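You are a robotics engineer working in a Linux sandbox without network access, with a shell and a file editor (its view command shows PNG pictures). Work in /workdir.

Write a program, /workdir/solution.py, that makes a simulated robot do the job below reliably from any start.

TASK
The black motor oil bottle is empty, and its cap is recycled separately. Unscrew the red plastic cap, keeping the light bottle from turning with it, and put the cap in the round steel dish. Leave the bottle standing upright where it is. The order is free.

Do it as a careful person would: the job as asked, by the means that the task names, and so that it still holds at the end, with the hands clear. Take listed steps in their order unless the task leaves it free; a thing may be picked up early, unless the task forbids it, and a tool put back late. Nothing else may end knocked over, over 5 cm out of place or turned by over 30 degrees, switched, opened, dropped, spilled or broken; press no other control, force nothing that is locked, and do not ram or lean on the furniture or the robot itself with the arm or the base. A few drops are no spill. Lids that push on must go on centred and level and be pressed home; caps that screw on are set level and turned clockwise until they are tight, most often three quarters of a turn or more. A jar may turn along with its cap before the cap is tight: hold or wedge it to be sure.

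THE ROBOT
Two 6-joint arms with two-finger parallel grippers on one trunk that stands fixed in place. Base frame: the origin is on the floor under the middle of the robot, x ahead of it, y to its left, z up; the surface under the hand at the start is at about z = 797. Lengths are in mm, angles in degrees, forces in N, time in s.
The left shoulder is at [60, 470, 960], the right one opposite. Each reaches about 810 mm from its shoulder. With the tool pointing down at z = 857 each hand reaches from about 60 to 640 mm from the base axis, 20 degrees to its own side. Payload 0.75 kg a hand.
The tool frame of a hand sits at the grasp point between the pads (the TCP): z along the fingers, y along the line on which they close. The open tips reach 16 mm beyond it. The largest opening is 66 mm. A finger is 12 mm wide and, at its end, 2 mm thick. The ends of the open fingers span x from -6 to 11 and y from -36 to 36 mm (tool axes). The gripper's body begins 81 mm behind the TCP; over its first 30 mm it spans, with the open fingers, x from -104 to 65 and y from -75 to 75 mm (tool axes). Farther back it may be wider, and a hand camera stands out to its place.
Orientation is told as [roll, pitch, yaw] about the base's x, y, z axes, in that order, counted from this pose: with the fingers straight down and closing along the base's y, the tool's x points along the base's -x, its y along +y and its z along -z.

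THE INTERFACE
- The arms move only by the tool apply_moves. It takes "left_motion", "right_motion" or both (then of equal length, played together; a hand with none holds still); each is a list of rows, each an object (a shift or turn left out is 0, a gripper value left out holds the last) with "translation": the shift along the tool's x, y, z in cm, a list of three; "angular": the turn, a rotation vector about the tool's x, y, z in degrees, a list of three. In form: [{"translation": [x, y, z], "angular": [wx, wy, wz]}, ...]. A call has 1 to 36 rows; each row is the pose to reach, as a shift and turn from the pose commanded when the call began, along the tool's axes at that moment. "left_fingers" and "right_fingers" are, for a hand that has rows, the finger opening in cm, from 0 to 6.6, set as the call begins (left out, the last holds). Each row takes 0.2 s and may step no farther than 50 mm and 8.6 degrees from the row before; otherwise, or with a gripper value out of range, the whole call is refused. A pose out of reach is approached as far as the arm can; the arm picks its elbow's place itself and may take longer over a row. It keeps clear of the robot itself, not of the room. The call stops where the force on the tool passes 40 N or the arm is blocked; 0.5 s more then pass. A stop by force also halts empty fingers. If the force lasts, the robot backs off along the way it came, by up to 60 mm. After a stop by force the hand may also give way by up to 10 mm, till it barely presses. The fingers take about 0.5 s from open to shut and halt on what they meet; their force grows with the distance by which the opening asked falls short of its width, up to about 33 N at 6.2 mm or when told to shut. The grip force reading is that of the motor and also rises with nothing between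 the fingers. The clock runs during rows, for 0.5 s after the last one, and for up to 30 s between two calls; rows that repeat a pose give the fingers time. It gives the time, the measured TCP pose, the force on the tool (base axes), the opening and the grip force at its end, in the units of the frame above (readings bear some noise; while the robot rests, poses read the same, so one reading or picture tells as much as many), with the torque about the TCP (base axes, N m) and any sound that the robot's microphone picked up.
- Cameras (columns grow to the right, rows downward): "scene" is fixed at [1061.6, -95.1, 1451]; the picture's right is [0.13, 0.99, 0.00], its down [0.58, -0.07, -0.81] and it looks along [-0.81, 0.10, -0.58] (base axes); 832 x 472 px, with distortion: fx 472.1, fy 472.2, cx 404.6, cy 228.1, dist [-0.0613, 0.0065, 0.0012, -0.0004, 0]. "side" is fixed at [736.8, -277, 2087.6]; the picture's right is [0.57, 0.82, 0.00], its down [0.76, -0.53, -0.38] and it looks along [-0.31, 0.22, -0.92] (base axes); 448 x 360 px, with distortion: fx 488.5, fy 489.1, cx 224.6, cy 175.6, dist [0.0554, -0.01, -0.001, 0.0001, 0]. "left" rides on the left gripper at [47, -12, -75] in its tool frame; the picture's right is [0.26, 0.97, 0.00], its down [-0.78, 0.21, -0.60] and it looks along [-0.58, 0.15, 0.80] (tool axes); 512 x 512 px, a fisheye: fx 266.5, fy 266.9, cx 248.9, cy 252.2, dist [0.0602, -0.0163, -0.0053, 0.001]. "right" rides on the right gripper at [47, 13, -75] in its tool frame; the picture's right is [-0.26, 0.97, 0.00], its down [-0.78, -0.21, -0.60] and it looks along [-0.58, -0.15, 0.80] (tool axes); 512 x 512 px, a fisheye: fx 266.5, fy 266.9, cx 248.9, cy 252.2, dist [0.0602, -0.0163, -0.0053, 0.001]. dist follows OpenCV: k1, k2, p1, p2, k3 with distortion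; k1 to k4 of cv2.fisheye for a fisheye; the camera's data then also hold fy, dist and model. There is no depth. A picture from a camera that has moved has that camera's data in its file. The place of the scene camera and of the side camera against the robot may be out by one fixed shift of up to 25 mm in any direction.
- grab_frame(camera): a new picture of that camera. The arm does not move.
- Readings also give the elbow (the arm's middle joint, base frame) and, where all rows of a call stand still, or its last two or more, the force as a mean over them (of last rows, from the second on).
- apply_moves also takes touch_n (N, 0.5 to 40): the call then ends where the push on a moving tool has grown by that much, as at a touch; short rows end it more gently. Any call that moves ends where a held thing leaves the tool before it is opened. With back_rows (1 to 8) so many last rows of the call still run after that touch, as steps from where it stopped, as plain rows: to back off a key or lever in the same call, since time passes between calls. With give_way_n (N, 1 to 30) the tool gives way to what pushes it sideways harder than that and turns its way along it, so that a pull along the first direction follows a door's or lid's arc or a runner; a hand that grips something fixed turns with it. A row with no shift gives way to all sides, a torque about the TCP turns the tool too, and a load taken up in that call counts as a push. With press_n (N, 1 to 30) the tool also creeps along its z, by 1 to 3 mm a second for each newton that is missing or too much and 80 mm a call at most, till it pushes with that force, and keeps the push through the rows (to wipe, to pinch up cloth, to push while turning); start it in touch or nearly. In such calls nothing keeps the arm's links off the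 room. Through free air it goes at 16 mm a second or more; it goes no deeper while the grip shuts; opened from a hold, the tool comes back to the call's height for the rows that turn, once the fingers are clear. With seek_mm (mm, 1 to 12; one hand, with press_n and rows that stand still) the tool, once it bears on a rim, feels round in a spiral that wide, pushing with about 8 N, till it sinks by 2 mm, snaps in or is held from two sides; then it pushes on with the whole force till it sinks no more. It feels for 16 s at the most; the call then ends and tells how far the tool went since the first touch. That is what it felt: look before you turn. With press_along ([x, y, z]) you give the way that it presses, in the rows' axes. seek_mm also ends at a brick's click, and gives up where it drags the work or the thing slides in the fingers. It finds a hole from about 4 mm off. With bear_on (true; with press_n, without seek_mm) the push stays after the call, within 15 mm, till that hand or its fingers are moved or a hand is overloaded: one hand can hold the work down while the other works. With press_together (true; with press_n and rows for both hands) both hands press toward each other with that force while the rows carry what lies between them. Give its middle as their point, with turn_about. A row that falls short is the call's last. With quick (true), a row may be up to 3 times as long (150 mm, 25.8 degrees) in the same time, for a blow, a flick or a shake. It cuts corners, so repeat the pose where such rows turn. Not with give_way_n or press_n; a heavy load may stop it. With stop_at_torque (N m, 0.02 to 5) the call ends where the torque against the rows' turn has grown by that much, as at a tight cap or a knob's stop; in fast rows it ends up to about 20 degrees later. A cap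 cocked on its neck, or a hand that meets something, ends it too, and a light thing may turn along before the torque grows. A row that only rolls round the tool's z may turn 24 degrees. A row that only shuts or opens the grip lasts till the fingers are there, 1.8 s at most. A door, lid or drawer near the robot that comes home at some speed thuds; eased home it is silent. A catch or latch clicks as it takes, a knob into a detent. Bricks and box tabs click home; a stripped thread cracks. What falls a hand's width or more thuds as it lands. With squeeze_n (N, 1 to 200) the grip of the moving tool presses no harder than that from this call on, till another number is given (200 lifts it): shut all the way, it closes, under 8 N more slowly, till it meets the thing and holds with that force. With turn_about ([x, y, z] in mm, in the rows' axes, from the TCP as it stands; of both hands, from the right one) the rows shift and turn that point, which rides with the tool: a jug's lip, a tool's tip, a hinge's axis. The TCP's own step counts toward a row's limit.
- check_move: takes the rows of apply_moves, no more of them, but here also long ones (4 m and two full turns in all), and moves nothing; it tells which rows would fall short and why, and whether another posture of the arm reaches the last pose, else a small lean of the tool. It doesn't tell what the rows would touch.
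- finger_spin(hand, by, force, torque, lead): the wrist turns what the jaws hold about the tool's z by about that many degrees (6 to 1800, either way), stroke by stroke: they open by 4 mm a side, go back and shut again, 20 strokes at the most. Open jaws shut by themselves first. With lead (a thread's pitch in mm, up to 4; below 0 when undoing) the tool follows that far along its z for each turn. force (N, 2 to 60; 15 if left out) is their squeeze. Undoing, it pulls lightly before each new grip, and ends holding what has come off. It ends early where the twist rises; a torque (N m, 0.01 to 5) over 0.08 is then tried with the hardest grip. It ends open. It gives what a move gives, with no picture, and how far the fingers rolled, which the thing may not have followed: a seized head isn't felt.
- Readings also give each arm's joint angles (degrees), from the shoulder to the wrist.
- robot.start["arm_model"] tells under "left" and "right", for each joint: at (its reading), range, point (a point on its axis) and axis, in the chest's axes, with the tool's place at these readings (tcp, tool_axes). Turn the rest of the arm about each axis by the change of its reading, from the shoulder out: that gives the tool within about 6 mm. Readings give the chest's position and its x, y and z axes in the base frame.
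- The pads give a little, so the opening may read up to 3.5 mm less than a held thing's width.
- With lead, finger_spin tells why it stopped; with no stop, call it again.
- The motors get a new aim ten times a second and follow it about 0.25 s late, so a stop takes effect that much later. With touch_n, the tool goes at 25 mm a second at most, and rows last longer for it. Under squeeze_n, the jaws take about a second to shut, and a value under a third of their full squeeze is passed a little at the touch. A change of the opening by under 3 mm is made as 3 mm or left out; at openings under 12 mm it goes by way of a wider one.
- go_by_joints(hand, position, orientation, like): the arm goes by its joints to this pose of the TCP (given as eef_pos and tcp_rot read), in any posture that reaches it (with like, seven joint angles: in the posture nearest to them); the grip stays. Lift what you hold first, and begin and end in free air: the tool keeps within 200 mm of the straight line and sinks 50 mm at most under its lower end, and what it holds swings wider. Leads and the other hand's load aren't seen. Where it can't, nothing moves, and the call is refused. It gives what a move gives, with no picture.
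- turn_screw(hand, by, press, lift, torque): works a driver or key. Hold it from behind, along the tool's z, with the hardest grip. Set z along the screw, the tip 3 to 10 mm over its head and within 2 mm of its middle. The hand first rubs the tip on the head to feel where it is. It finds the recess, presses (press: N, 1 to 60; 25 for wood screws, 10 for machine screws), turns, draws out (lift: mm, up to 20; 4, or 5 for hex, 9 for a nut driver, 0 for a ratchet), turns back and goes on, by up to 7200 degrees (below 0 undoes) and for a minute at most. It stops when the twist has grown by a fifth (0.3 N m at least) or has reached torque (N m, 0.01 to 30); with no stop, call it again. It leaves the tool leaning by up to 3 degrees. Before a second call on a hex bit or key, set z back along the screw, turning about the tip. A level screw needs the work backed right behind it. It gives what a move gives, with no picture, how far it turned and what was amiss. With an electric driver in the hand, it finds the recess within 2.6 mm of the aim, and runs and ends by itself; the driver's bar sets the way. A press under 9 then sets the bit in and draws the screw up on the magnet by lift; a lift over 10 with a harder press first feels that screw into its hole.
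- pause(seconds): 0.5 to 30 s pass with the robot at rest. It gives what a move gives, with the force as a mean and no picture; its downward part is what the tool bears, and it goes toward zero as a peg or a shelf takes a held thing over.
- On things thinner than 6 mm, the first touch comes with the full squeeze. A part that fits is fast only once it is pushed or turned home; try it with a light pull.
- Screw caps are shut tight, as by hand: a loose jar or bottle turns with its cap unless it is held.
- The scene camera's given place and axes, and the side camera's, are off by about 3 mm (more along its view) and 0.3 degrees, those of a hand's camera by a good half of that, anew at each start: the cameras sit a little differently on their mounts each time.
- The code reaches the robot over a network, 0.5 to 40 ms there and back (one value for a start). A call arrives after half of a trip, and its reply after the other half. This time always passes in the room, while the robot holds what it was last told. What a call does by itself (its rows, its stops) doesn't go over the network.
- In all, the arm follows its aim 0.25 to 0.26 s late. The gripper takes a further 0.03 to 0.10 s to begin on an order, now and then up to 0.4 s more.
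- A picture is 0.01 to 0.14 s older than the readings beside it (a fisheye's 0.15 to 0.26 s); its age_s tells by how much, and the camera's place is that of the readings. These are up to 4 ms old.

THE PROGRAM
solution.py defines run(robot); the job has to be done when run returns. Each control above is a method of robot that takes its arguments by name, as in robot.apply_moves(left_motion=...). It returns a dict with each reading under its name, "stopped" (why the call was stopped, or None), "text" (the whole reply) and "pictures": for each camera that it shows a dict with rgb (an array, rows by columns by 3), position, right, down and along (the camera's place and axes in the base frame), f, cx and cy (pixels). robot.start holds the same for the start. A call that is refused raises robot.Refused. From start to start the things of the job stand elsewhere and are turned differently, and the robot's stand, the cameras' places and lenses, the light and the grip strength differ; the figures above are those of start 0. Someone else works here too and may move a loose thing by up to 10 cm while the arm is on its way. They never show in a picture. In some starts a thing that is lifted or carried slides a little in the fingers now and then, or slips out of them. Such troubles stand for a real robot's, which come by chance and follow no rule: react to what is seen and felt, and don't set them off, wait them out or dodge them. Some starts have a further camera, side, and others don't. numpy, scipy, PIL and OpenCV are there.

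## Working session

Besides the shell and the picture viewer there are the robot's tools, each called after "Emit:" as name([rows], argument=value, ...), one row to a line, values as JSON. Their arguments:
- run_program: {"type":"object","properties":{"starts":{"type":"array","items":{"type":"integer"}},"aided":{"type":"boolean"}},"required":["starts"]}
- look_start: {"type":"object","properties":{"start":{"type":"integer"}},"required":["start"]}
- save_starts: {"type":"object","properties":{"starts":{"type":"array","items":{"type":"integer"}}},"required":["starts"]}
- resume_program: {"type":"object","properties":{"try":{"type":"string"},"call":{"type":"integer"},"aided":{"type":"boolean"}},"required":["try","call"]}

Start 0 reads:
time: 0.0
left_eef_pos: [259.1, 130.2, 1126.6]
left_tcp_rot: [0.6, 0.4, 0.0]
left_wrist_force: [0.2, 0.6, -0.5]
left_wrist_torque: [0.02, 0.0, 0.0]
left_gripper_width: 66.0
left_grasp_force: 0.1
left_joint angles: [59.6, 9.2, 0.0, 65.5, 0.1, 106.0, 59.5]
left_elbow: [114.1, 377.9, 1247.2]
right_eef_pos: [267.7, -111.7, 1126.3]
right_tcp_rot: [-0.5, 0.3, 0.1]
right_wrist_force: [0.3, 0.6, -0.2]
right_wrist_torque: [0.0, 0.0, -0.04]
right_gripper_width: 66.0
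right_grasp_force: 0.1
right_joint angles: [59.9, 13.9, 0.0, 58.8, 0.0, 108.0, 59.8]
right_elbow: [124.9, -358.1, 1237.0]
chest position: [0.0, 0.1, 959.9]
chest axes: [[1.0, 0.0, 0.0], [0.0, 1.0, 0.0], [0.0, 0.0, 1.0]]
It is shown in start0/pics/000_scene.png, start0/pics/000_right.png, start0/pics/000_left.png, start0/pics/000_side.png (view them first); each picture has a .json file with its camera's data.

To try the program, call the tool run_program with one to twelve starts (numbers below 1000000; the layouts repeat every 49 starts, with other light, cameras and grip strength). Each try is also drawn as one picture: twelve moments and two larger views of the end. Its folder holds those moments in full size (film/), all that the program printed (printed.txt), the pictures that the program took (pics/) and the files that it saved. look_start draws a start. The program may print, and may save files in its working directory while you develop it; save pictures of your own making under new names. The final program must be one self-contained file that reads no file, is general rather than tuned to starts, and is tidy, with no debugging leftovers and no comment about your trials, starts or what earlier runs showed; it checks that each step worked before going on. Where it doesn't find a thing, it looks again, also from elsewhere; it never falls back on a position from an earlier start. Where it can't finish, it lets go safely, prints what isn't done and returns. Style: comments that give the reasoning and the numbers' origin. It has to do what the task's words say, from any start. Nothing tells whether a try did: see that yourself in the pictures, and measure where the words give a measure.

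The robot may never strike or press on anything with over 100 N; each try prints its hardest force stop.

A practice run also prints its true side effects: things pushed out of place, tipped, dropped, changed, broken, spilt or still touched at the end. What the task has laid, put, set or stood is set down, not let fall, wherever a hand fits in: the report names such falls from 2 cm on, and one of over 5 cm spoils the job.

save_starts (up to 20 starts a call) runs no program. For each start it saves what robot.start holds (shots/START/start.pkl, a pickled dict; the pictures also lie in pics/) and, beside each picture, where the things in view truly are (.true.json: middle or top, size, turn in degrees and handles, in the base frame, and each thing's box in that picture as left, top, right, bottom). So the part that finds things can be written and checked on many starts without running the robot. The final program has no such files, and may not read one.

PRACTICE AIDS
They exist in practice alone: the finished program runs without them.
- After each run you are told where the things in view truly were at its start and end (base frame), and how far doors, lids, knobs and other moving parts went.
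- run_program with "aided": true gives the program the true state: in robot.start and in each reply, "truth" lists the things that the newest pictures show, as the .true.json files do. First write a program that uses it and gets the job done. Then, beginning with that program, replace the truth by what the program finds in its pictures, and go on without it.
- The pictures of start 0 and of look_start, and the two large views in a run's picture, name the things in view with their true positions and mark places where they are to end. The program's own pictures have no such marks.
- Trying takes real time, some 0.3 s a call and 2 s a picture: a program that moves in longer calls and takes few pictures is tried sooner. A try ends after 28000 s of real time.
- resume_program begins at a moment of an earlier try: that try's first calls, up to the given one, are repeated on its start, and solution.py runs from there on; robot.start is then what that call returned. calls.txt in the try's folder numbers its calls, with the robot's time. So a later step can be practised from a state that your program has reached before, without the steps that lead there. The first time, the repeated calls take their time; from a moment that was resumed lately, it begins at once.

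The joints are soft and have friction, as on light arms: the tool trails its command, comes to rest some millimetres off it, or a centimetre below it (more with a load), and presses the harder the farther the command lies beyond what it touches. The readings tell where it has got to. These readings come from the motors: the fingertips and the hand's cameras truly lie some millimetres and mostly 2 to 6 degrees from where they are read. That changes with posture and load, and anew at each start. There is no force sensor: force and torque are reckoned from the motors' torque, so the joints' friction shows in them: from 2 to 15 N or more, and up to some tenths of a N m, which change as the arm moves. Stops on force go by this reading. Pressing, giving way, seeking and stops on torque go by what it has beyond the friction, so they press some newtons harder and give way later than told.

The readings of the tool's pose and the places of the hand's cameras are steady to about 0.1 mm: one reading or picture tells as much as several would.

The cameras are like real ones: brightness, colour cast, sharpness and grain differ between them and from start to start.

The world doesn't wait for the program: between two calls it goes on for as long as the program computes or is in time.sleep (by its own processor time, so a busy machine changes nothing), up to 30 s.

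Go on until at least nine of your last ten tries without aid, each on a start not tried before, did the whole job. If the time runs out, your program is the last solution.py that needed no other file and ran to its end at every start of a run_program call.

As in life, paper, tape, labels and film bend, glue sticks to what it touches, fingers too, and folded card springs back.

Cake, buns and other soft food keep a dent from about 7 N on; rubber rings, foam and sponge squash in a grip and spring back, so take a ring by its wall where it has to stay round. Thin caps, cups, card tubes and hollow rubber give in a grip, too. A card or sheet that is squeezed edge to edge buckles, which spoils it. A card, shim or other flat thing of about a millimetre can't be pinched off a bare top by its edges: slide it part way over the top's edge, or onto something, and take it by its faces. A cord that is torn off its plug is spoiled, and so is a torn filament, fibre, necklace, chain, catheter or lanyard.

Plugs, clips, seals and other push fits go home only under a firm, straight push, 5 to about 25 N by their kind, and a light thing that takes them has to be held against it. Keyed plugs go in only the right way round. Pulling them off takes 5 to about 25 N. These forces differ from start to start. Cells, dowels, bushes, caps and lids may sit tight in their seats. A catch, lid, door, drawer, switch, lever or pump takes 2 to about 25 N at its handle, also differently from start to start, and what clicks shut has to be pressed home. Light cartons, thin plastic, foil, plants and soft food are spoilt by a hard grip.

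```bash
cd /workdir; ls -laR . | head -50; cat start0/pics/*.json; nproc; python3 -c "import cv2, scipy, numpy; print(cv2.__version__, scipy.__version__, numpy.__version__)"
```

```text
.:
total 16
drwxr-xr-x  4 agent agent 4096 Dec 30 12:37 .
drwxr-xr-x 22 root  root  4096 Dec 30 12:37 ..
drwxr-xr-x  2 agent agent 4096 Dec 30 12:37 pics
drwxr-xr-x  3 agent agent 4096 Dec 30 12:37 start0

./pics:
total 8
drwxr-xr-x 2 agent agent 4096 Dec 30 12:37 .
drwxr-xr-x 4 agent agent 4096 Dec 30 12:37 ..

./start0:
total 12
drwxr-xr-x 3 agent agent 4096 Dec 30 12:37 .
drwxr-xr-x 4 agent agent 4096 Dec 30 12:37 ..
drwxr-xr-x 2 agent agent 4096 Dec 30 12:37 pics

./start0/pics:
total 1416
drwxr-xr-x 2 agent agent   4096 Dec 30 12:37 .
drwxr-xr-x 3 agent agent   4096 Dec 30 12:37 ..
-rw-r--r-- 1 agent agent    270 Jan  1  1970 000_left.json
-rw-r--r-- 1 agent agent 372006 Jan  1  1970 000_left.png
-rw-r--r-- 1 agent agent    273 Jan  1  1970 000_right.json
-rw-r--r-- 1 agent agent 310343 Jan  1  1970 000_right.png
-rw-r--r-- 1 agent agent    275 Jan  1  1970 000_scene.json
-rw-r--r-- 1 agent agent 525230 Jan  1  1970 000_scene.png
-rw-r--r-- 1 agent agent    272 Jan  1  1970 000_side.json
-rw-r--r-- 1 agent agent 210204 Jan  1  1970 000_side.png
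{"position": [211.4, 116.6, 1202.0], "right": [-0.2567, 0.9665, 0.0109], "down": [0.7791, 0.2003, 0.5941], "along": [0.572, 0.161, -0.8042], "f": 266.5, "cx": 248.9, "cy": 252.2, "fy": 266.9, "dist": [0.0602, -0.0163, -0.0053, 0.001], "model": "fisheye", "age_s": 0.239}{"position": [220.1, -97.8, 1201.8], "right": [0.253, 0.9674, -0.0099], "down": [0.7793, -0.1977, 0.5946], "along": [0.5733, -0.1583, -0.8039], "f": 266.5, "cx": 248.9, "cy": 252.2, "fy": 266.9, "dist": [0.0602, -0.0163, -0.0053, 0.001], "model": "fisheye", "age_s": 0.214}{"position": [1061.6, -95.1, 1451.0], "right": [0.1272, 0.9919, 0.0], "down": [0.5776, -0.0741, -0.8129], "along": [-0.8063, 0.1034, -0.5824], "f": 472.1, "cx": 404.6, "cy": 228.1, "fy": 472.2, "dist": [-0.0613, 0.0065, 0.0012, -0.0004, 0], "model": "radial", "age_s": 0.027}{"position": [736.8, -277.0, 2087.6], "right": [0.5684, 0.8228, 0.0], "down": [0.7606, -0.5255, -0.3812], "along": [-0.3136, 0.2167, -0.9245], "f": 488.5, "cx": 224.6, "cy": 175.6, "fy": 489.1, "dist": [0.0554, -0.01, -0.001, 0.0001, 0], "model": "radial", "age_s": 0.036}2
4.12.0 1.16.1 2.3.5
```

View /workdir/start0/pics/000_scene.png

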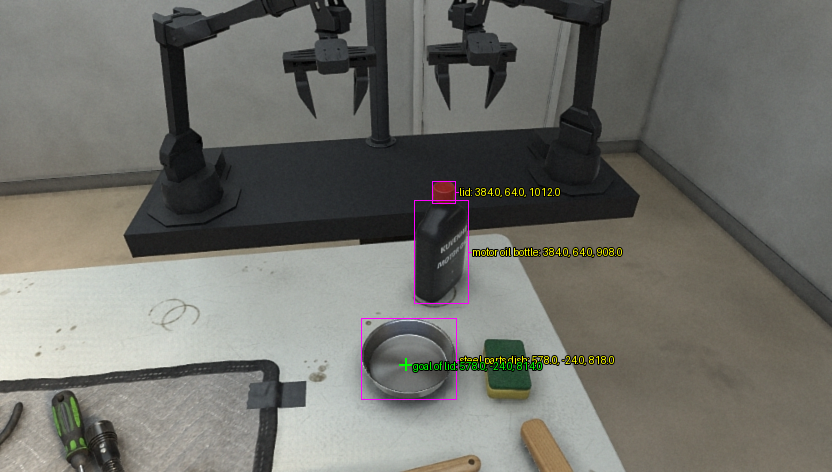

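View /workdir/start0/pics/000_right.png

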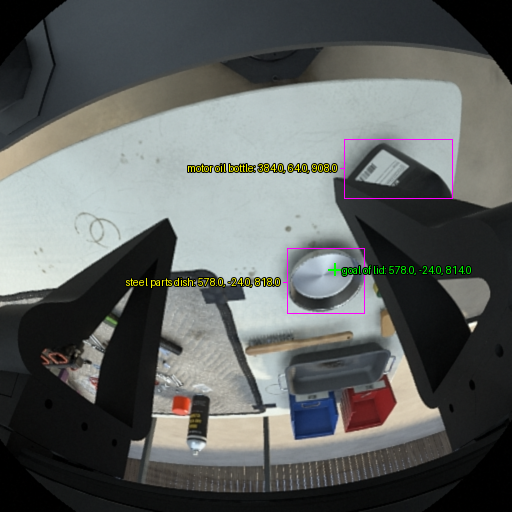

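View /workdir/start0/pics/000_left.png

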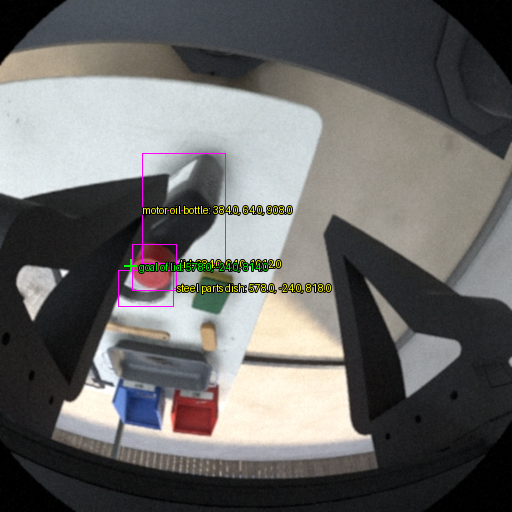

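View /workdir/start0/pics/000_side.png

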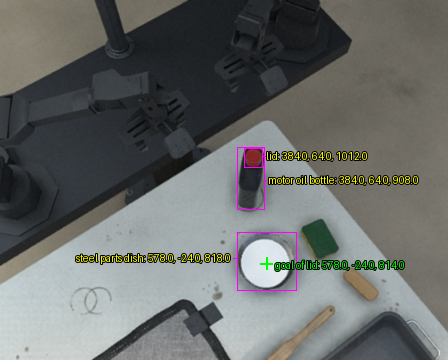

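Emit:
save_starts(starts=[0,1,2,3,4,5,6,7,8,9,10,11,12,13,14,15,16,17,18,19])

```text
shots/0: start.pkl, pics/000_scene.true.json, pics/000_right.true.json, pics/000_left.true.json, pics/000_side.true.json
shots/1: start.pkl, pics/000_scene.true.json, pics/000_right.true.json, pics/000_left.true.json, pics/000_side.true.json
shots/2: start.pkl, pics/000_scene.true.json, pics/000_right.true.json, pics/000_left.true.json, pics/000_side.true.json
shots/3: start.pkl, pics/000_scene.true.json, pics/000_right.true.json, pics/000_left.true.json, pics/000_side.true.json
shots/4: start.pkl, pics/000_scene.true.json, pics/000_right.true.json, pics/000_left.true.json, pics/000_side.true.json
shots/5: start.pkl, pics/000_scene.true.json, pics/000_right.true.json, pics/000_left.true.json, pics/000_side.true.json
shots/6: start.pkl, pics/000_scene.true.json, pics/000_right.true.json, pics/000_left.true.json, pics/000_side.true.json
shots/7: start.pkl, pics/000_scene.true.json, pics/000_right.true.json, pics/000_left.true.json, pics/000_side.true.json
shots/8: start.pkl, pics/000_scene.true.json, pics/000_right.true.json, pics/000_left.true.json, pics/000_side.true.json
shots/9: start.pkl, pics/000_scene.true.json, pics/000_right.true.json, pics/000_left.true.json, pics/000_side.true.json
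shots/10: start.pkl, pics/000_scene.true.json, pics/000_right.true.json, pics/000_left.true.json, pics/000_side.true.json
shots/11: start.pkl, pics/000_scene.true.json, pics/000_right.true.json, pics/000_left.true.json, pics/000_side.true.json
shots/12: start.pkl, pics/000_scene.true.json, pics/000_right.true.json, pics/000_left.true.json, pics/000_side.true.json
shots/13: start.pkl, pics/000_scene.true.json, pics/000_right.true.json, pics/000_left.true.json, pics/000_side.true.json
shots/14: start.pkl, pics/000_scene.true.json, pics/000_right.true.json, pics/000_left.true.json, pics/000_side.true.json
shots/15: start.pkl, pics/000_scene.true.json, pics/000_right.true.json, pics/000_left.true.json, pics/000_side.true.json
shots/16: start.pkl, pics/000_scene.true.json, pics/000_right.true.json, pics/000_left.true.json, pics/000_side.true.json
shots/17: start.pkl, pics/000_scene.true.json, pics/000_right.true.json, pics/000_left.true.json, pics/000_side.true.json
shots/18: start.pkl, pics/000_scene.true.json, pics/000_right.true.json, pics/000_left.true.json, pics/000_side.true.json
shots/19: start.pkl, pics/000_scene.true.json, pics/000_right.true.json, pics/000_left.true.json, pics/000_side.true.json
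```

```bash
cd /workdir; ls shots/0 shots/0/pics; cat shots/0/pics/000_scene.true.json; echo; python3 -c "
import pickle,pprint
d=pickle.load(open('shots/0/start.pkl','rb'))
for k,v in d.items():
    if k=='pictures':
        for c,p in v.items(): print(c,{a:(b if a!='rgb' else b.shape) for a,b in p.items()})
    else: print(k, v)
"
```

```text
shots/0:
pics
start.pkl

shots/0/pics:
000_left.json
000_left.png
000_left.true.json
000_right.json
000_right.png
000_right.true.json
000_scene.json
000_scene.png
000_scene.true.json
000_side.json
000_side.png
000_side.true.json
{"time_s": 0.0, "things": [{"name": "motor oil bottle", "centre": [384.0, 64.0, 908.0], "size": [117.0, 58.0, 223.0], "yaw": 136.0, "tilt": 0, "foot_top_z": [797.0, 1020.0], "box": [414, 200, 468, 303]}, {"name": "lid", "centre": [384.0, 64.0, 1012.0], "size": [40.0, 40.0, 22.0], "yaw": 136.0, "tilt": 0, "foot_top_z": [1001.0, 1023.0], "box": [432, 181, 455, 203]}, {"name": "steel parts dish", "centre": [578.0, -24.0, 818.0], "size": [150.0, 146.0, 42.0], "yaw": -167.0, "tilt": 0, "foot_top_z": [797.0, 839.0], "box": [361, 318, 456, 399]}]}
stopped None
text time: 0.0
left_eef_pos: [259.1, 130.2, 1126.6]
left_tcp_rot: [0.6, 0.4, 0.0]
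left_wrist_force: [0.2, 0.6, -0.5]
left_wrist_torque: [0.02, 0.0, 0.0]
left_gripper_width: 66.0
left_grasp_force: 0.1
left_joint angles: [59.6, 9.2, 0.0, 65.5, 0.1, 106.0, 59.5]
left_elbow: [114.1, 377.9, 1247.2]
right_eef_pos: [267.7, -111.7, 1126.3]
right_tcp_rot: [-0.5, 0.3, 0.1]
right_wrist_force: [0.3, 0.6, -0.2]
right_wrist_torque: [0.0, 0.0, -0.04]
right_gripper_width: 66.0
right_grasp_force: 0.1
right_joint angles: [59.9, 13.9, 0.0, 58.8, 0.0, 108.0, 59.8]
right_elbow: [124.9, -358.1, 1237.0]
chest position: [0.0, 0.1, 959.9]
chest axes: [[1.0, 0.0, 0.0], [0.0, 1.0, 0.0], [0.0, 0.0, 1.0]]
time 0.0
left_eef_pos [259.1, 130.2, 1126.6]
left_tcp_rot [0.6, 0.4, 0.0]
left_wrist_force [0.2, 0.6, -0.5]
left_wrist_torque [0.02, 0.0, 0.0]
left_gripper_width 66.0
left_grasp_force 0.1
left_joint angles [59.6, 9.2, 0.0, 65.5, 0.1, 106.0, 59.5]
left_elbow [114.1, 377.9, 1247.2]
right_eef_pos [267.7, -111.7, 1126.3]
right_tcp_rot [-0.5, 0.3, 0.1]
right_wrist_force [0.3, 0.6, -0.2]
right_wrist_torque [0.0, 0.0, -0.04]
right_gripper_width 66.0
right_grasp_force 0.1
right_joint angles [59.9, 13.9, 0.0, 58.8, 0.0, 108.0, 59.8]
right_elbow [124.9, -358.1, 1237.0]
chest position [0.0, 0.1, 959.9]
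chest axes [[1.0, 0.0, 0.0], [0.0, 1.0, 0.0], [0.0, 0.0, 1.0]]
scene {'position': array([1061.6,  -95.1, 1451. ]), 'right': array([0.1272, 0.9919, 0.    ]), 'down': array([ 0.5776, -0.0741, -0.8129]), 'along': array([-0.8063,  0.1034, -0.5824]), 'f': 472.1, 'cx': 404.6, 'cy': 228.1, 'fy': 472.2, 'dist': array([-0.0613,  0.0065,  0.0012, -0.0004,  0.    ]), 'model': 'radial', 'age_s': 0.027, 'rgb': (472, 832, 3)}
right {'position': array([ 220.1,  -97.8, 1201.8]), 'right': array([ 0.253 ,  0.9674, -0.0099]), 'down': array([ 0.7793, -0.1977,  0.5946]), 'along': array([ 0.5733, -0.1583, -0.8039]), 'f': 266.5, 'cx': 248.9, 'cy': 252.2, 'fy': 266.9, 'dist': array([ 0.0602, -0.0163, -0.0053,  0.001 ]), 'model': 'fisheye', 'age_s': 0.214, 'rgb': (512, 512, 3)}
left {'position': array([ 211.4,  116.6, 1202. ]), 'right': array([-0.2567,  0.9665,  0.0109]), 'down': array([0.7791, 0.2003, 0.5941]), 'along': array([ 0.572 ,  0.161 , -0.8042]), 'f': 266.5, 'cx': 248.9, 'cy': 252.2, 'fy': 266.9, 'dist': array([ 0.0602, -0.0163, -0.0053,  0.001 ]), 'model': 'fisheye', 'age_s': 0.239, 'rgb': (512, 512, 3)}
side {'position': array([ 736.8, -277. , 2087.6]), 'right': array([0.5684, 0.8228, 0.    ]), 'down': array([ 0.7606, -0.5255, -0.3812]), 'along': array([-0.3136,  0.2167, -0.9245]), 'f': 488.5, 'cx': 224.6, 'cy': 175.6, 'fy': 489.1, 'dist': array([ 0.0554, -0.01  , -0.001 ,  0.0001,  0.    ]), 'model': 'radial', 'age_s': 0.036, 'rgb': (360, 448, 3)}
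arm_model {'left': {'at': [59.58, 9.17, 0.0, 65.48, 0.07, 106.03, 59.52], 'range': [[-175.0, 175.0], [-104.0, 70.0], [0.0, 0.0], [2.0, 178.0], [-175.0, 175.0], [-105.0, 126.0], [-175.0, 175.0]], 'point': [[60.0, 470.0, -48.0], [60.0, 470.0, 0.0], [60.0, 470.0, 0.0], [114.0, 378.1, 286.7], [211.6, 211.7, 339.6], [260.4, 128.6, 366.1], [259.7, 129.6, 261.3]], 'axis': [[0.0, 0.0, -1.0], [0.8624, 0.5063, 0.0], [0.0, 0.0, 0.0], [0.8624, 0.5063, 0.0], [-0.4882, 0.8316, -0.2647], [0.8625, 0.506, -0.0012], [0.007, -0.0096, 0.9999]], 'slides': [False, False, False, False, False, False, False], 'tcp': [259.1, 130.5, 166.4], 'tool_axes': [[-1.0, 0.0005, 0.0062], [0.0006, 1.0, 0.0096], [-0.0062, 0.0096, -0.9999]]}, 'right': {'at': [59.92, 13.9, 0.0, 58.75, 0.04, 107.98, 59.78], 'range': [[-175.0, 175.0], [-104.0, 70.0], [0.0, 0.0], [2.0, 178.0], [-175.0, 175.0], [-105.0, 126.0], [-175.0, 175.0]], 'point': [[60.0, -470.0, -48.1], [60.0, -470.0, 0.0], [60.0, -470.0, 0.0], [125.1, -357.6, 276.9], [220.8, -192.4, 336.5], [268.6, -109.8, 366.3], [268.0, -110.8, 261.6]], 'axis': [[0.0, 0.0, 1.0], [-0.8653, 0.5013, 0.0], [0.0, 0.0, 0.0], [-0.8653, 0.5013, 0.0], [0.4785, 0.8259, 0.2981], [-0.8654, 0.5011, 0.0007], [-0.0061, -0.0093, -0.9999]], 'slides': [False, False, False, False, False, False, False], 'tcp': [267.5, -111.7, 166.6], 'tool_axes': [[-1.0, -0.0018, 0.0054], [-0.0018, 1.0, -0.0093], [-0.0054, -0.0093, -0.9999]]}}
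```

Emit:
save_starts(starts=[20,21,22,23,24,25,26,27,28,29,30,31,32,33,34,35])

```text
shots/20: start.pkl, pics/000_scene.true.json, pics/000_right.true.json, pics/000_left.true.json, pics/000_side.true.json
shots/21: start.pkl, pics/000_scene.true.json, pics/000_right.true.json, pics/000_left.true.json, pics/000_side.true.json
shots/22: start.pkl, pics/000_scene.true.json, pics/000_right.true.json, pics/000_left.true.json, pics/000_side.true.json
shots/23: start.pkl, pics/000_scene.true.json, pics/000_right.true.json, pics/000_left.true.json, pics/000_side.true.json
shots/24: start.pkl, pics/000_scene.true.json, pics/000_right.true.json, pics/000_left.true.json, pics/000_side.true.json
shots/25: start.pkl, pics/000_scene.true.json, pics/000_right.true.json, pics/000_left.true.json, pics/000_side.true.json
shots/26: start.pkl, pics/000_scene.true.json, pics/000_right.true.json, pics/000_left.true.json, pics/000_side.true.json
shots/27: start.pkl, pics/000_scene.true.json, pics/000_right.true.json, pics/000_left.true.json, pics/000_side.true.json
shots/28: start.pkl, pics/000_scene.true.json, pics/000_right.true.json, pics/000_left.true.json, pics/000_side.true.json
shots/29: start.pkl, pics/000_scene.true.json, pics/000_right.true.json, pics/000_left.true.json, pics/000_side.true.json
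shots/30: start.pkl, pics/000_scene.true.json, pics/000_right.true.json, pics/000_left.true.json, pics/000_side.true.json
shots/31: start.pkl, pics/000_scene.true.json, pics/000_right.true.json, pics/000_left.true.json, pics/000_side.true.json
shots/32: start.pkl, pics/000_scene.true.json, pics/000_right.true.json, pics/000_left.true.json, pics/000_side.true.json
shots/33: start.pkl, pics/000_scene.true.json, pics/000_right.true.json, pics/000_left.true.json, pics/000_side.true.json
shots/34: start.pkl, pics/000_scene.true.json, pics/000_right.true.json, pics/000_left.true.json, pics/000_side.true.json
shots/35: start.pkl, pics/000_scene.true.json, pics/000_right.true.json, pics/000_left.true.json, pics/000_side.true.json
```

```bash
cd /workdir; mkdir -p dev; cat > dev/summ.py <<'E'
import pickle,json,glob,os,numpy as np,cv2
ids=sorted(int(os.path.basename(p)) for p in glob.glob('shots/*'))
ims=[]
for i in ids:
    d=pickle.load(open(f'shots/{i}/start.pkl','rb'))
    T={}
    for f in glob.glob(f'shots/{i}/pics/*.true.json'):
        for t in json.load(open(f))['things']: T[t['name']]=t
    s=f"{i:2d} "
    for n,t in T.items(): s+=f"| {n[:6]} {t['centre']} {t['size']} y{t['yaw']} {t['foot_top_z']}"
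    s=s.replace('.0','')
    print(s, 'side' in d, d['scene']['position'], d['scene']['rgb'].shape, d['scene']['f'],d['left_eef_pos'],d['right_eef_pos'],d['chest position'])
    im=d['scene']['rgb'][...,::-1].copy()
    im=cv2.resize(im,(640,363))
    cv2.putText(im,str(i),(5,25),0,0.9,(0,255,255),2)
    ims.append(im)
for k in range(0,len(ims),12):
    a=ims[k:k+12]
    while len(a)<12:a.append(a[0]*0)
    cv2.imwrite(f'dev/m{k//12}.png',np.vstack([np.hstack(a[r*3:r*3+3]) for r in range(4)]))
E
python3 dev/summ.py
```

```text
Traceback (most recent call last):
  File "/workdir/dev/summ.py", line 12, in <module>
    print(s, 'side' in d, d['scene']['position'], d['scene']['rgb'].shape, d['scene']['f'],d['left_eef_pos'],d['right_eef_pos'],d['chest position'])
                          ~^^^^^^^^^
KeyError: 'scene'
```

```bash
cd /workdir; sed -i "s/d\['scene'\]/d['pictures']['scene']/g; s/'side' in d,/'side' in d['pictures'],/" dev/summ.py; python3 dev/summ.py
```

```text
 0 | motor  [384, 64, 908] [117, 58, 223] y136 [797, 1020]| lid [384, 64, 1012] [40, 40, 22] y136 [1001, 1023]| steel  [578, -24, 818] [150, 146, 42] y-167 [797, 839] True [1061.6  -95.1 1451. ] (472, 832, 3) 472.1 [259.1, 130.2, 1126.6] [267.7, -111.7, 1126.3] [0.0, 0.1, 959.9]Traceback (most recent call last):
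  File "/workdir/dev/summ.py", line 10, in <module>
    for n,t in T.items(): s+=f"| {n[:6]} {t['centre']} {t['size']} y{t['yaw']} {t['foot_top_z']}"
                                                        ~^^^^^^^^
KeyError: 'size'
```

```bash
cd /workdir; cat shots/1/pics/*.true.json; sed -i "s/{t\['centre'\]} {t\['size'\]} y{t\['yaw'\]} {t\['foot_top_z'\]}/{t.get('centre')} {t.get('size')} y{t.get('yaw')} {t.get('foot_top_z')}/" dev/summ.py; python3 dev/summ.py
```

```text
{"time_s": 0.0, "things": [{"name": "motor oil bottle", "centre": [358.0, 149.0, 908.0], "size": [117.0, 58.0, 223.0], "yaw": -73.0, "tilt": 0, "foot_top_z": [797.0, 1020.0], "box": [57, 79, 199, 166]}, {"name": "lid", "centre": [358.0, 149.0, 1012.0], "size": [40.0, 40.0, 22.0], "yaw": -73.0, "tilt": 0, "foot_top_z": [1001.0, 1023.0], "box": [53, 111, 120, 177]}, {"name": "steel parts dish", "centre": [601.0, -95.0, 818.0], "size": [150.0, 146.0, 42.0], "yaw": -113.0, "tilt": 0, "foot_top_z": [797.0, 839.0], "box": [11, 184, 28, 190]}, {"name": "sponge", "centre": [610.0, 180.0, 813.0], "corners": [[659.0, 202.0, 800.0], [571.0, 217.0, 800.0], [561.0, 158.0, 814.0], [649.0, 143.0, 826.0]], "top_z": 829.0, "box": [132, 219, 178, 274]}]}{"time_s": 0.0, "things": [{"name": "motor oil bottle", "centre": [358.0, 149.0, 908.0], "size": [117.0, 58.0, 223.0], "yaw": -73.0, "tilt": 0, "foot_top_z": [797.0, 1020.0], "box": [378, 107, 514, 204]}, {"name": "lid", "centre": [358.0, 149.0, 1012.0], "size": [40.0, 40.0, 22.0], "yaw": -73.0, "tilt": 0, "foot_top_z": [1001.0, 1023.0], "box": [486, 169, 529, 207]}, {"name": "steel parts dish", "centre": [601.0, -95.0, 818.0], "size": [150.0, 146.0, 42.0], "yaw": -113.0, "tilt": 0, "foot_top_z": [797.0, 839.0], "box": [257, 264, 336, 327]}, {"name": "sponge", "centre":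 [610.0, 180.0, 813.0], "corners": [[659.0, 202.0, 800.0], [571.0, 217.0, 800.0], [561.0, 158.0, 814.0], [649.0, 143.0, 826.0]], "top_z": 829.0}]}{"time_s": 0.0, "things": [{"name": "motor oil bottle", "centre": [358.0, 149.0, 908.0], "size": [117.0, 58.0, 223.0], "yaw": -73.0, "tilt": 0, "foot_top_z": [797.0, 1020.0], "box": [419, 167, 463, 242]}, {"name": "lid", "centre": [358.0, 149.0, 1012.0], "size": [40.0, 40.0, 22.0], "yaw": -73.0, "tilt": 0, "foot_top_z": [1001.0, 1023.0], "box": [435, 152, 454, 171]}, {"name": "steel parts dish", "centre": [601.0, -95.0, 818.0], "size": [150.0, 146.0, 42.0], "yaw": -113.0, "tilt": 0, "foot_top_z": [797.0, 839.0], "box": [384, 311, 460, 382]}, {"name": "sponge", "centre": [610.0, 180.0, 813.0], "corners": [[659.0, 202.0, 800.0], [571.0, 217.0, 800.0], [561.0, 158.0, 814.0], [649.0, 143.0, 826.0]], "top_z": 829.0, "box": [497, 260, 545, 308]}]}{"time_s": 0.0, "things": [{"name": "motor oil bottle", "centre": [358.0, 149.0, 908.0], "size": [117.0, 58.0, 223.0], "yaw": -73.0, "tilt": 0, "foot_top_z": [797.0, 1020.0], "box": [244, 132, 288, 176]}, {"name": "lid", "centre": [358.0, 149.0, 1012.0], "size": [40.0, 40.0, 22.0], "yaw": -73.0, "tilt": 0, "foot_top_z": [1001.0, 1023.0], "box": [262, 138, 279, 155]}, {"name": "steel parts dish", "centre": [601.0, -95.0, 818.0], "size": [150.0, 146.0, 42.0], "yaw": -113.0, "tilt": 0, "foot_top_z": [797.0, 839.0], "box": [197, 242, 249, 296]}, {"name": "sponge", "centre": [610.0, 180.0, 813.0], "corners": [[659.0, 202.0, 800.0], [571.0, 217.0, 800.0], [561.0, 158.0, 814.0], [649.0, 143.0, 826.0]], "top_z": 829.0, "box": [293, 212, 324, 248]}]} 0 | motor  [384, 64, 908] [117, 58, 223] y136 [797, 1020]| lid [384, 64, 1012] [40, 40, 22] y136 [1001, 1023]| steel  [578, -24, 818] [150, 146, 42] y-167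 [797, 839] True [1061.6  -95.1 1451. ] (472, 832, 3) 472.1 [259.1, 130.2, 1126.6] [267.7, -111.7, 1126.3] [0.0, 0.1, 959.9]
 1 | motor  [358, 149, 908] [117, 58, 223] y-73 [797, 1020]| lid [358, 149, 1012] [40, 40, 22] y-73 [1001, 1023]| steel  [601, -95, 818] [150, 146, 42] y-113 [797, 839]| sponge [610, 180, 813] None yNone None True [ 868.3 -348.8 1644. ] (472, 832, 3) 430.1 [326.5, 262.2, 1127.7] [278.7, -81.7, 1125.8] [0.1, 0.0, 960.2]
 2 | motor  [413, 87, 908] [117, 58, 223] y-175 [797, 1020]| lid [413, 87, 1012] [40, 40, 22] y-175 [1001, 1023]| steel  [598, -66, 818] [150, 146, 42] y11 [797, 839] True [ 995.3 -184.9 1556. ] (472, 832, 3) 453.5 [261.7, 126.2, 1126.8] [280.3, -76.6, 1125.5] [-0.1, -0.0, 959.9]
 3 | motor  [363, 43, 908] [117, 58, 223] y-174 [797, 1020]| lid [363, 43, 1012] [40, 40, 22] y-174 [1001, 1023]| steel  [576, -47, 818] [150, 146, 42] y153 [797, 839] True [ 887.6 -238.7 1630.5] (472, 832, 3) 438.5 [264.1, 120.5, 1126.6] [280.8, -73.3, 1125.3] [0.1, -0.1, 960.1]
 4 | motor  [376, 97, 908] [117, 58, 223] y70 [797, 1020]| lid [376, 97, 1012] [40, 40, 22] y70 [1001, 1023]| steel  [646, -95, 818] [150, 146, 42] y-23 [797, 839] True [ 681.9  494.9 1670.6] (472, 832, 3) 612.8 [307.6, 177.6, 1126.2] [277.8, -84.2, 1126.2] [-0.1, -0.1, 959.8]
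 5 | motor  [283, 77, 908] [117, 58, 223] y-62 [797, 1020]| lid [283, 77, 1012] [40, 40, 22] y-62 [1001, 1023]| steel  [569, -44, 818] [150, 146, 42] y159 [797, 839] True [ 891.7  150.6 1650.7] (472, 832, 3) 490.6 [257.7, 133.4, 1154.5] [273.2, -98.0, 1125.6] [0.1, 0.1, 960.0]
 6 | motor  [270, 195, 908] [117, 58, 223] y-82 [797, 1020]| lid [270, 195, 1012] [40, 40, 22] y-83 [1001, 1023]| steel  [554, -156, 818] [150, 146, 42] y-9 [797, 839] True [-108.5  227.8 1684.4] (472, 832, 3) 514.6 [298.2, 294.3, 1175.4] [300.8, -469.9, 1158.3] [0.1, 0.0, 960.0]
 7 | motor  [441, 56, 908] [117, 58, 223] y105 [797, 1020]| lid [441, 56, 1012] [40, 40, 22] y105 [1001, 1023]| steel  [599, -105, 818] [150, 146, 42] y59 [797, 839] True [ 887.8 -330.3 1637.6] (472, 832, 3) 444.4 [309.4, 173.3, 1127.0] [272.4, -99.1, 1126.1] [0.1, 0.1, 959.9]
 8 | motor  [496, 124, 908] [117, 58, 223] y-47 [797, 1020]| lid [496, 124, 1012] [40, 40, 22] y-47 [1001, 1023]| steel  [683, -101, 818] [150, 146, 42] y172 [797, 839] True [1073.2  -82.5 1609.7] (472, 832, 3) 464.4 [307.1, 176.5, 1126.9] [274.9, -93.7, 1125.2] [0.0, -0.2, 960.0]
 9 | motor  [330, 78, 908] [117, 58, 223] y-49 [797, 1020]| lid [330, 78, 1012] [40, 40, 22] y-49 [1001, 1023]| steel  [590, -154, 818] [150, 146, 42] y-44 [797, 839]| sponge [610, 80, 813] None yNone None True [1134.4 -519.6 1858.2] (472, 832, 3) 574.3 [311.2, 170.1, 1126.9] [280.7, -74.7, 1125.5] [-0.0, 0.1, 960.1]
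10 | motor  [419, 116, 908] [117, 58, 223] y37 [797, 1020]| lid [419, 116, 1012] [40, 40, 22] y37 [1001, 1023]| steel  [663, -133, 818] [150, 146, 42] y-148 [797, 839] True [1032.3  -82.2 1667.1] (472, 832, 3) 449.6 [303.4, 183.8, 1127.1] [271.4, -101.3, 1126.3] [0.1, 0.1, 959.9]
11 | motor  [532, 203, 908] [117, 58, 223] y-87 [797, 1020]| lid [532, 203, 1012] [40, 40, 22] y-87 [1001, 1023]| steel  [607, -112, 818] [150, 146, 42] y10 [797, 839] True [ 744.7  412.  1694.8] (472, 832, 3) 612.8 [304.1, 183.3, 1154.5] [282.8, -66.0, 1125.8] [-0.1, 0.0, 960.0]
12 | motor  [474, 51, 908] [117, 58, 223] y138 [797, 1020]| lid [474, 51, 1012] [40, 40, 22] y138 [1001, 1023]| steel  [656, -195, 818] [150, 146, 42] y17 [797, 839] True [ 896.  -381.1 1683.3] (472, 832, 3) 429.6 [274.0, 97.1, 1125.9] [308.4, -174.1, 1126.6] [-0.1, -0.0, 959.9]
13 | motor  [281, 69, 908] [117, 58, 223] y-155 [797, 1020]| lid [281, 69, 1012] [40, 40, 22] y-155 [1001, 1023]| steel  [637, 20, 818] [150, 146, 42] y-82 [797, 839] True [ 880.6  353.5 1664.3] (472, 832, 3) 532.3 [284.8, 212.0, 1126.7] [284.9, -56.4, 1124.7] [0.0, 0.1, 960.0]
14 | motor  [452, -9, 908] [117, 58, 223] y0 [797, 1020]| lid [452, -9, 1012] [40, 40, 22] y0 [1001, 1023]| steel  [639, -125, 818] [150, 146, 42] y86 [797, 839] True [1098.7  130.2 1476.4] (472, 832, 3) 540.8 [266.9, 113.6, 1126.2] [258.3, -132.3, 1126.8] [0.1, 0.0, 960.1]
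15 | motor  [456, 163, 908] [117, 58, 223] y20 [797, 1020]| lid [456, 163, 1012] [40, 40, 22] y20 [1001, 1023]| steel  [593, -94, 818] [150, 146, 42] y-139 [797, 839] True [ 666.2 -422.8 1690.4] (472, 832, 3) 465.3 [284.7, 211.3, 1127.0] [277.8, -84.0, 1125.5] [-0.2, 0.0, 960.0]
16 | motor  [438, 70, 908] [117, 58, 223] y-14 [797, 1020]| lid [438, 70, 1012] [40, 40, 22] y-14 [1001, 1023]| steel  [585, -164, 818] [150, 146, 42] y163 [797, 839] True [ 535.5  587.9 1474.8] (472, 832, 3) 612.8 [270.7, 105.0, 1149.3] [259.3, -130.0, 1126.6] [0.1, -0.1, 960.0]
17 | motor  [511, 73, 908] [117, 58, 223] y50 [797, 1020]| lid [511, 73, 1012] [40, 40, 22] y50 [1001, 1023]| steel  [643, -148, 818] [150, 146, 42] y2 [797, 839] True [ 697.7  360.9 1681.6] (472, 832, 3) 612.8 [261.7, 126.9, 1126.5] [267.1, -113.8, 1126.7] [0.1, -0.0, 960.1]
18 | motor  [427, 18, 908] [117, 58, 223] y-90 [797, 1020]| lid [427, 18, 1012] [40, 40, 22] y-90 [1001, 1023]| steel  [646, -218, 818] [150, 146, 42] y-79 [797, 839] True [ 823.4 -434.3 1704.4] (472, 832, 3) 422.4 [276.1, 89.5, 1126.6] [296.6, -194.5, 1151.2] [-0.0, 0.0, 960.1]
19 | motor  [452, 66, 908] [117, 58, 223] y-138 [797, 1020]| lid [452, 66, 1012] [40, 40, 22] y-138 [1001, 1023]| steel  [589, -111, 818] [150, 146, 42] y177 [797, 839] True [ 469.3  621.5 1458.5] (472, 832, 3) 612.8 [266.7, 115.3, 1126.3] [280.7, -74.4, 1125.7] [-0.1, 0.1, 960.0]
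20 | motor  [385, 39, 908] [117, 58, 223] y51 [797, 1020]| lid [385, 39, 1012] [40, 40, 22] y51 [1001, 1023]| steel  [583, -2, 818] [150, 146, 42] y-137 [797, 839] True [ 790.7  311.4 1668.8] (472, 832, 3) 603.8 [257.9, 132.5, 1156.8] [275.8, -89.6, 1125.7] [0.0, 0.1, 959.9]
21 | motor  [423, 68, 908] [117, 58, 223] y-86 [797, 1020]| lid [423, 68, 1012] [40, 40, 22] y-86 [1001, 1023]| steel  [574, 23, 818] [150, 146, 42] y-149 [797, 839] True [ 964.3  485.  1412.1] (472, 832, 3) 612.8 [291.2, 202.1, 1153.0] [281.7, -69.7, 1125.5] [0.2, 0.2, 960.0]
22 | motor  [429, 72, 908] [117, 58, 223] y8 [797, 1020]| lid [429, 72, 1012] [40, 40, 22] y8 [1001, 1023]| steel  [719, -158, 818] [150, 146, 42] y12 [797, 839] True [ 738.3  593.3 1501.3] (472, 832, 3) 612.8 [269.6, 106.5, 1126.4] [278.2, -83.1, 1126.4] [0.0, 0.0, 959.9]
23 | motor  [477, 188, 908] [117, 58, 223] y-171 [797, 1020]| lid [477, 188, 1012] [40, 40, 22] y-171 [1001, 1023]| steel  [647, -69, 818] [150, 146, 42] y-176 [797, 839] True [ 955.2 -453.9 1451.7] (472, 832, 3) 457.9 [300.0, 189.4, 1126.7] [286.5, -48.6, 1125.5] [0.3, 0.0, 960.1]
24 | motor  [491, -30, 908] [117, 58, 223] y-19 [797, 1020]| lid [491, -30, 1012] [40, 40, 22] y-20 [1001, 1023]| steel  [657, -189, 818] [150, 146, 42] y5 [797, 839] True [ 921.5 -398.1 1633.8] (472, 832, 3) 443.8 [279.9, 78.0, 1126.3] [300.4, -188.4, 1126.7] [0.0, -0.0, 960.1]
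25 | motor  [330, 90, 908] [117, 58, 223] y0 [797, 1020]| lid [330, 90, 1012] [40, 40, 22] y0 [1001, 1023]| steel  [596, -32, 818] [150, 146, 42] y-73 [797, 839]| sponge [610, 180, 813] None yNone None True [1022.1   57.8 1561.9] (472, 832, 3) 463.9 [306.4, 178.3, 1126.8] [281.8, -70.5, 1125.4] [-0.0, -0.0, 960.0]
26 | motor  [338, -52, 908] [117, 58, 223] y-158 [797, 1020]| lid [338, -52, 1012] [40, 40, 22] y-159 [1001, 1023]| steel  [675, -220, 818] [150, 146, 42] y179 [797, 839] True [ 965.2 -209.1 1695.9] (472, 832, 3) 419.6 [282.2, 67.1, 1125.7] [287.2, -207.7, 1127.0] [-0.1, 0.1, 960.2]
27 | motor  [482, 37, 908] [117, 58, 223] y146 [797, 1020]| lid [482, 37, 1012] [40, 40, 22] y146 [1001, 1023]| steel  [631, -159, 818] [150, 146, 42] y-133 [797, 839] True [ 910.3 -420.9 1626.8] (472, 832, 3) 437.8 [275.6, 91.1, 1126.1] [260.3, -127.8, 1126.6] [0.1, 0.0, 959.9]
28 | motor  [405, -1, 908] [117, 58, 223] y-101 [797, 1020]| lid [405, -1, 1012] [40, 40, 22] y-101 [1001, 1023]| steel  [660, -146, 818] [150, 146, 42] y148 [797, 839] True [1081.7 -227.8 1571.7] (472, 832, 3) 436.5 [274.8, 93.7, 1125.8] [265.5, -116.5, 1126.1] [0.2, 0.1, 960.0]
29 | motor  [443, -18, 908] [117, 58, 223] y-152 [797, 1020]| lid [443, -18, 1012] [40, 40, 22] y-152 [1001, 1023]| steel  [691, -152, 818] [150, 146, 42] y163 [797, 839] True [1100.6  236.9 1484.9] (472, 832, 3) 588.4 [277.8, 84.9, 1125.4] [264.2, -119.8, 1125.7] [0.0, 0.0, 960.1]
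30 | motor  [453, 77, 908] [117, 58, 223] y-125 [797, 1020]| lid [453, 77, 1012] [40, 40, 22] y-125 [1001, 1023]| steel  [683, -118, 818] [150, 146, 42] y75 [797, 839] True [1058.4   70.2 1629.5] (472, 832, 3) 498.7 [312.9, 167.1, 1126.6] [268.5, -110.1, 1126.0] [0.1, 0.1, 960.0]
31 | motor  [345, 123, 908] [117, 58, 223] y-68 [797, 1020]| lid [345, 123, 1012] [40, 40, 22] y-68 [1001, 1023]| steel  [620, -124, 818] [150, 146, 42] y59 [797, 839] True [ 712.2 -431.2 1726. ] (472, 832, 3) 434.1 [289.5, 204.8, 1126.4] [285.5, -50.5, 1124.7] [0.0, 0.2, 960.1]
32 | motor  [464, 52, 908] [117, 58, 223] y130 [797, 1020]| lid [464, 52, 1012] [40, 40, 22] y130 [1001, 1023]| steel  [716, -156, 818] [150, 146, 42] y71 [797, 839] True [1006.3 -331.5 1657.6] (472, 832, 3) 421.9 [275.4, 91.9, 1125.7] [271.6, -101.5, 1126.1] [0.1, 0.0, 959.9]
33 | motor  [362, -2, 908] [117, 58, 223] y-125 [797, 1020]| lid [362, -2, 1012] [40, 40, 22] y-125 [1001, 1023]| steel  [543, -71, 818] [150, 146, 42] y44 [797, 839] True [9.6840e+02 3.0000e-01 1.5708e+03] (472, 832, 3) 479.2 [268.8, 109.6, 1126.3] [268.6, -109.8, 1126.1] [0.2, 0.0, 960.0]
34 | motor  [379, 30, 908] [117, 58, 223] y-175 [797, 1020]| lid [379, 30, 1012] [40, 40, 22] y-175 [1001, 1023]| steel  [576, -55, 818] [150, 146, 42] y-119 [797, 839] True [1048.5  -33.5 1507.7] (472, 832, 3) 472.9 [261.6, 126.0, 1126.4] [274.2, -95.9, 1125.8] [-0.0, 0.1, 960.0]
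35 | motor  [482, 60, 908] [117, 58, 223] y6 [797, 1020]| lid [482, 60, 1012] [40, 40, 22] y6 [1001, 1023]| steel  [633, -154, 818] [150, 146, 42] y-79 [797, 839] True [ 997.9  261.7 1530. ] (472, 832, 3) 612.8 [273.0, 99.7, 1126.3] [277.4, -83.9, 1125.9] [0.1, -0.1, 960.1]
```

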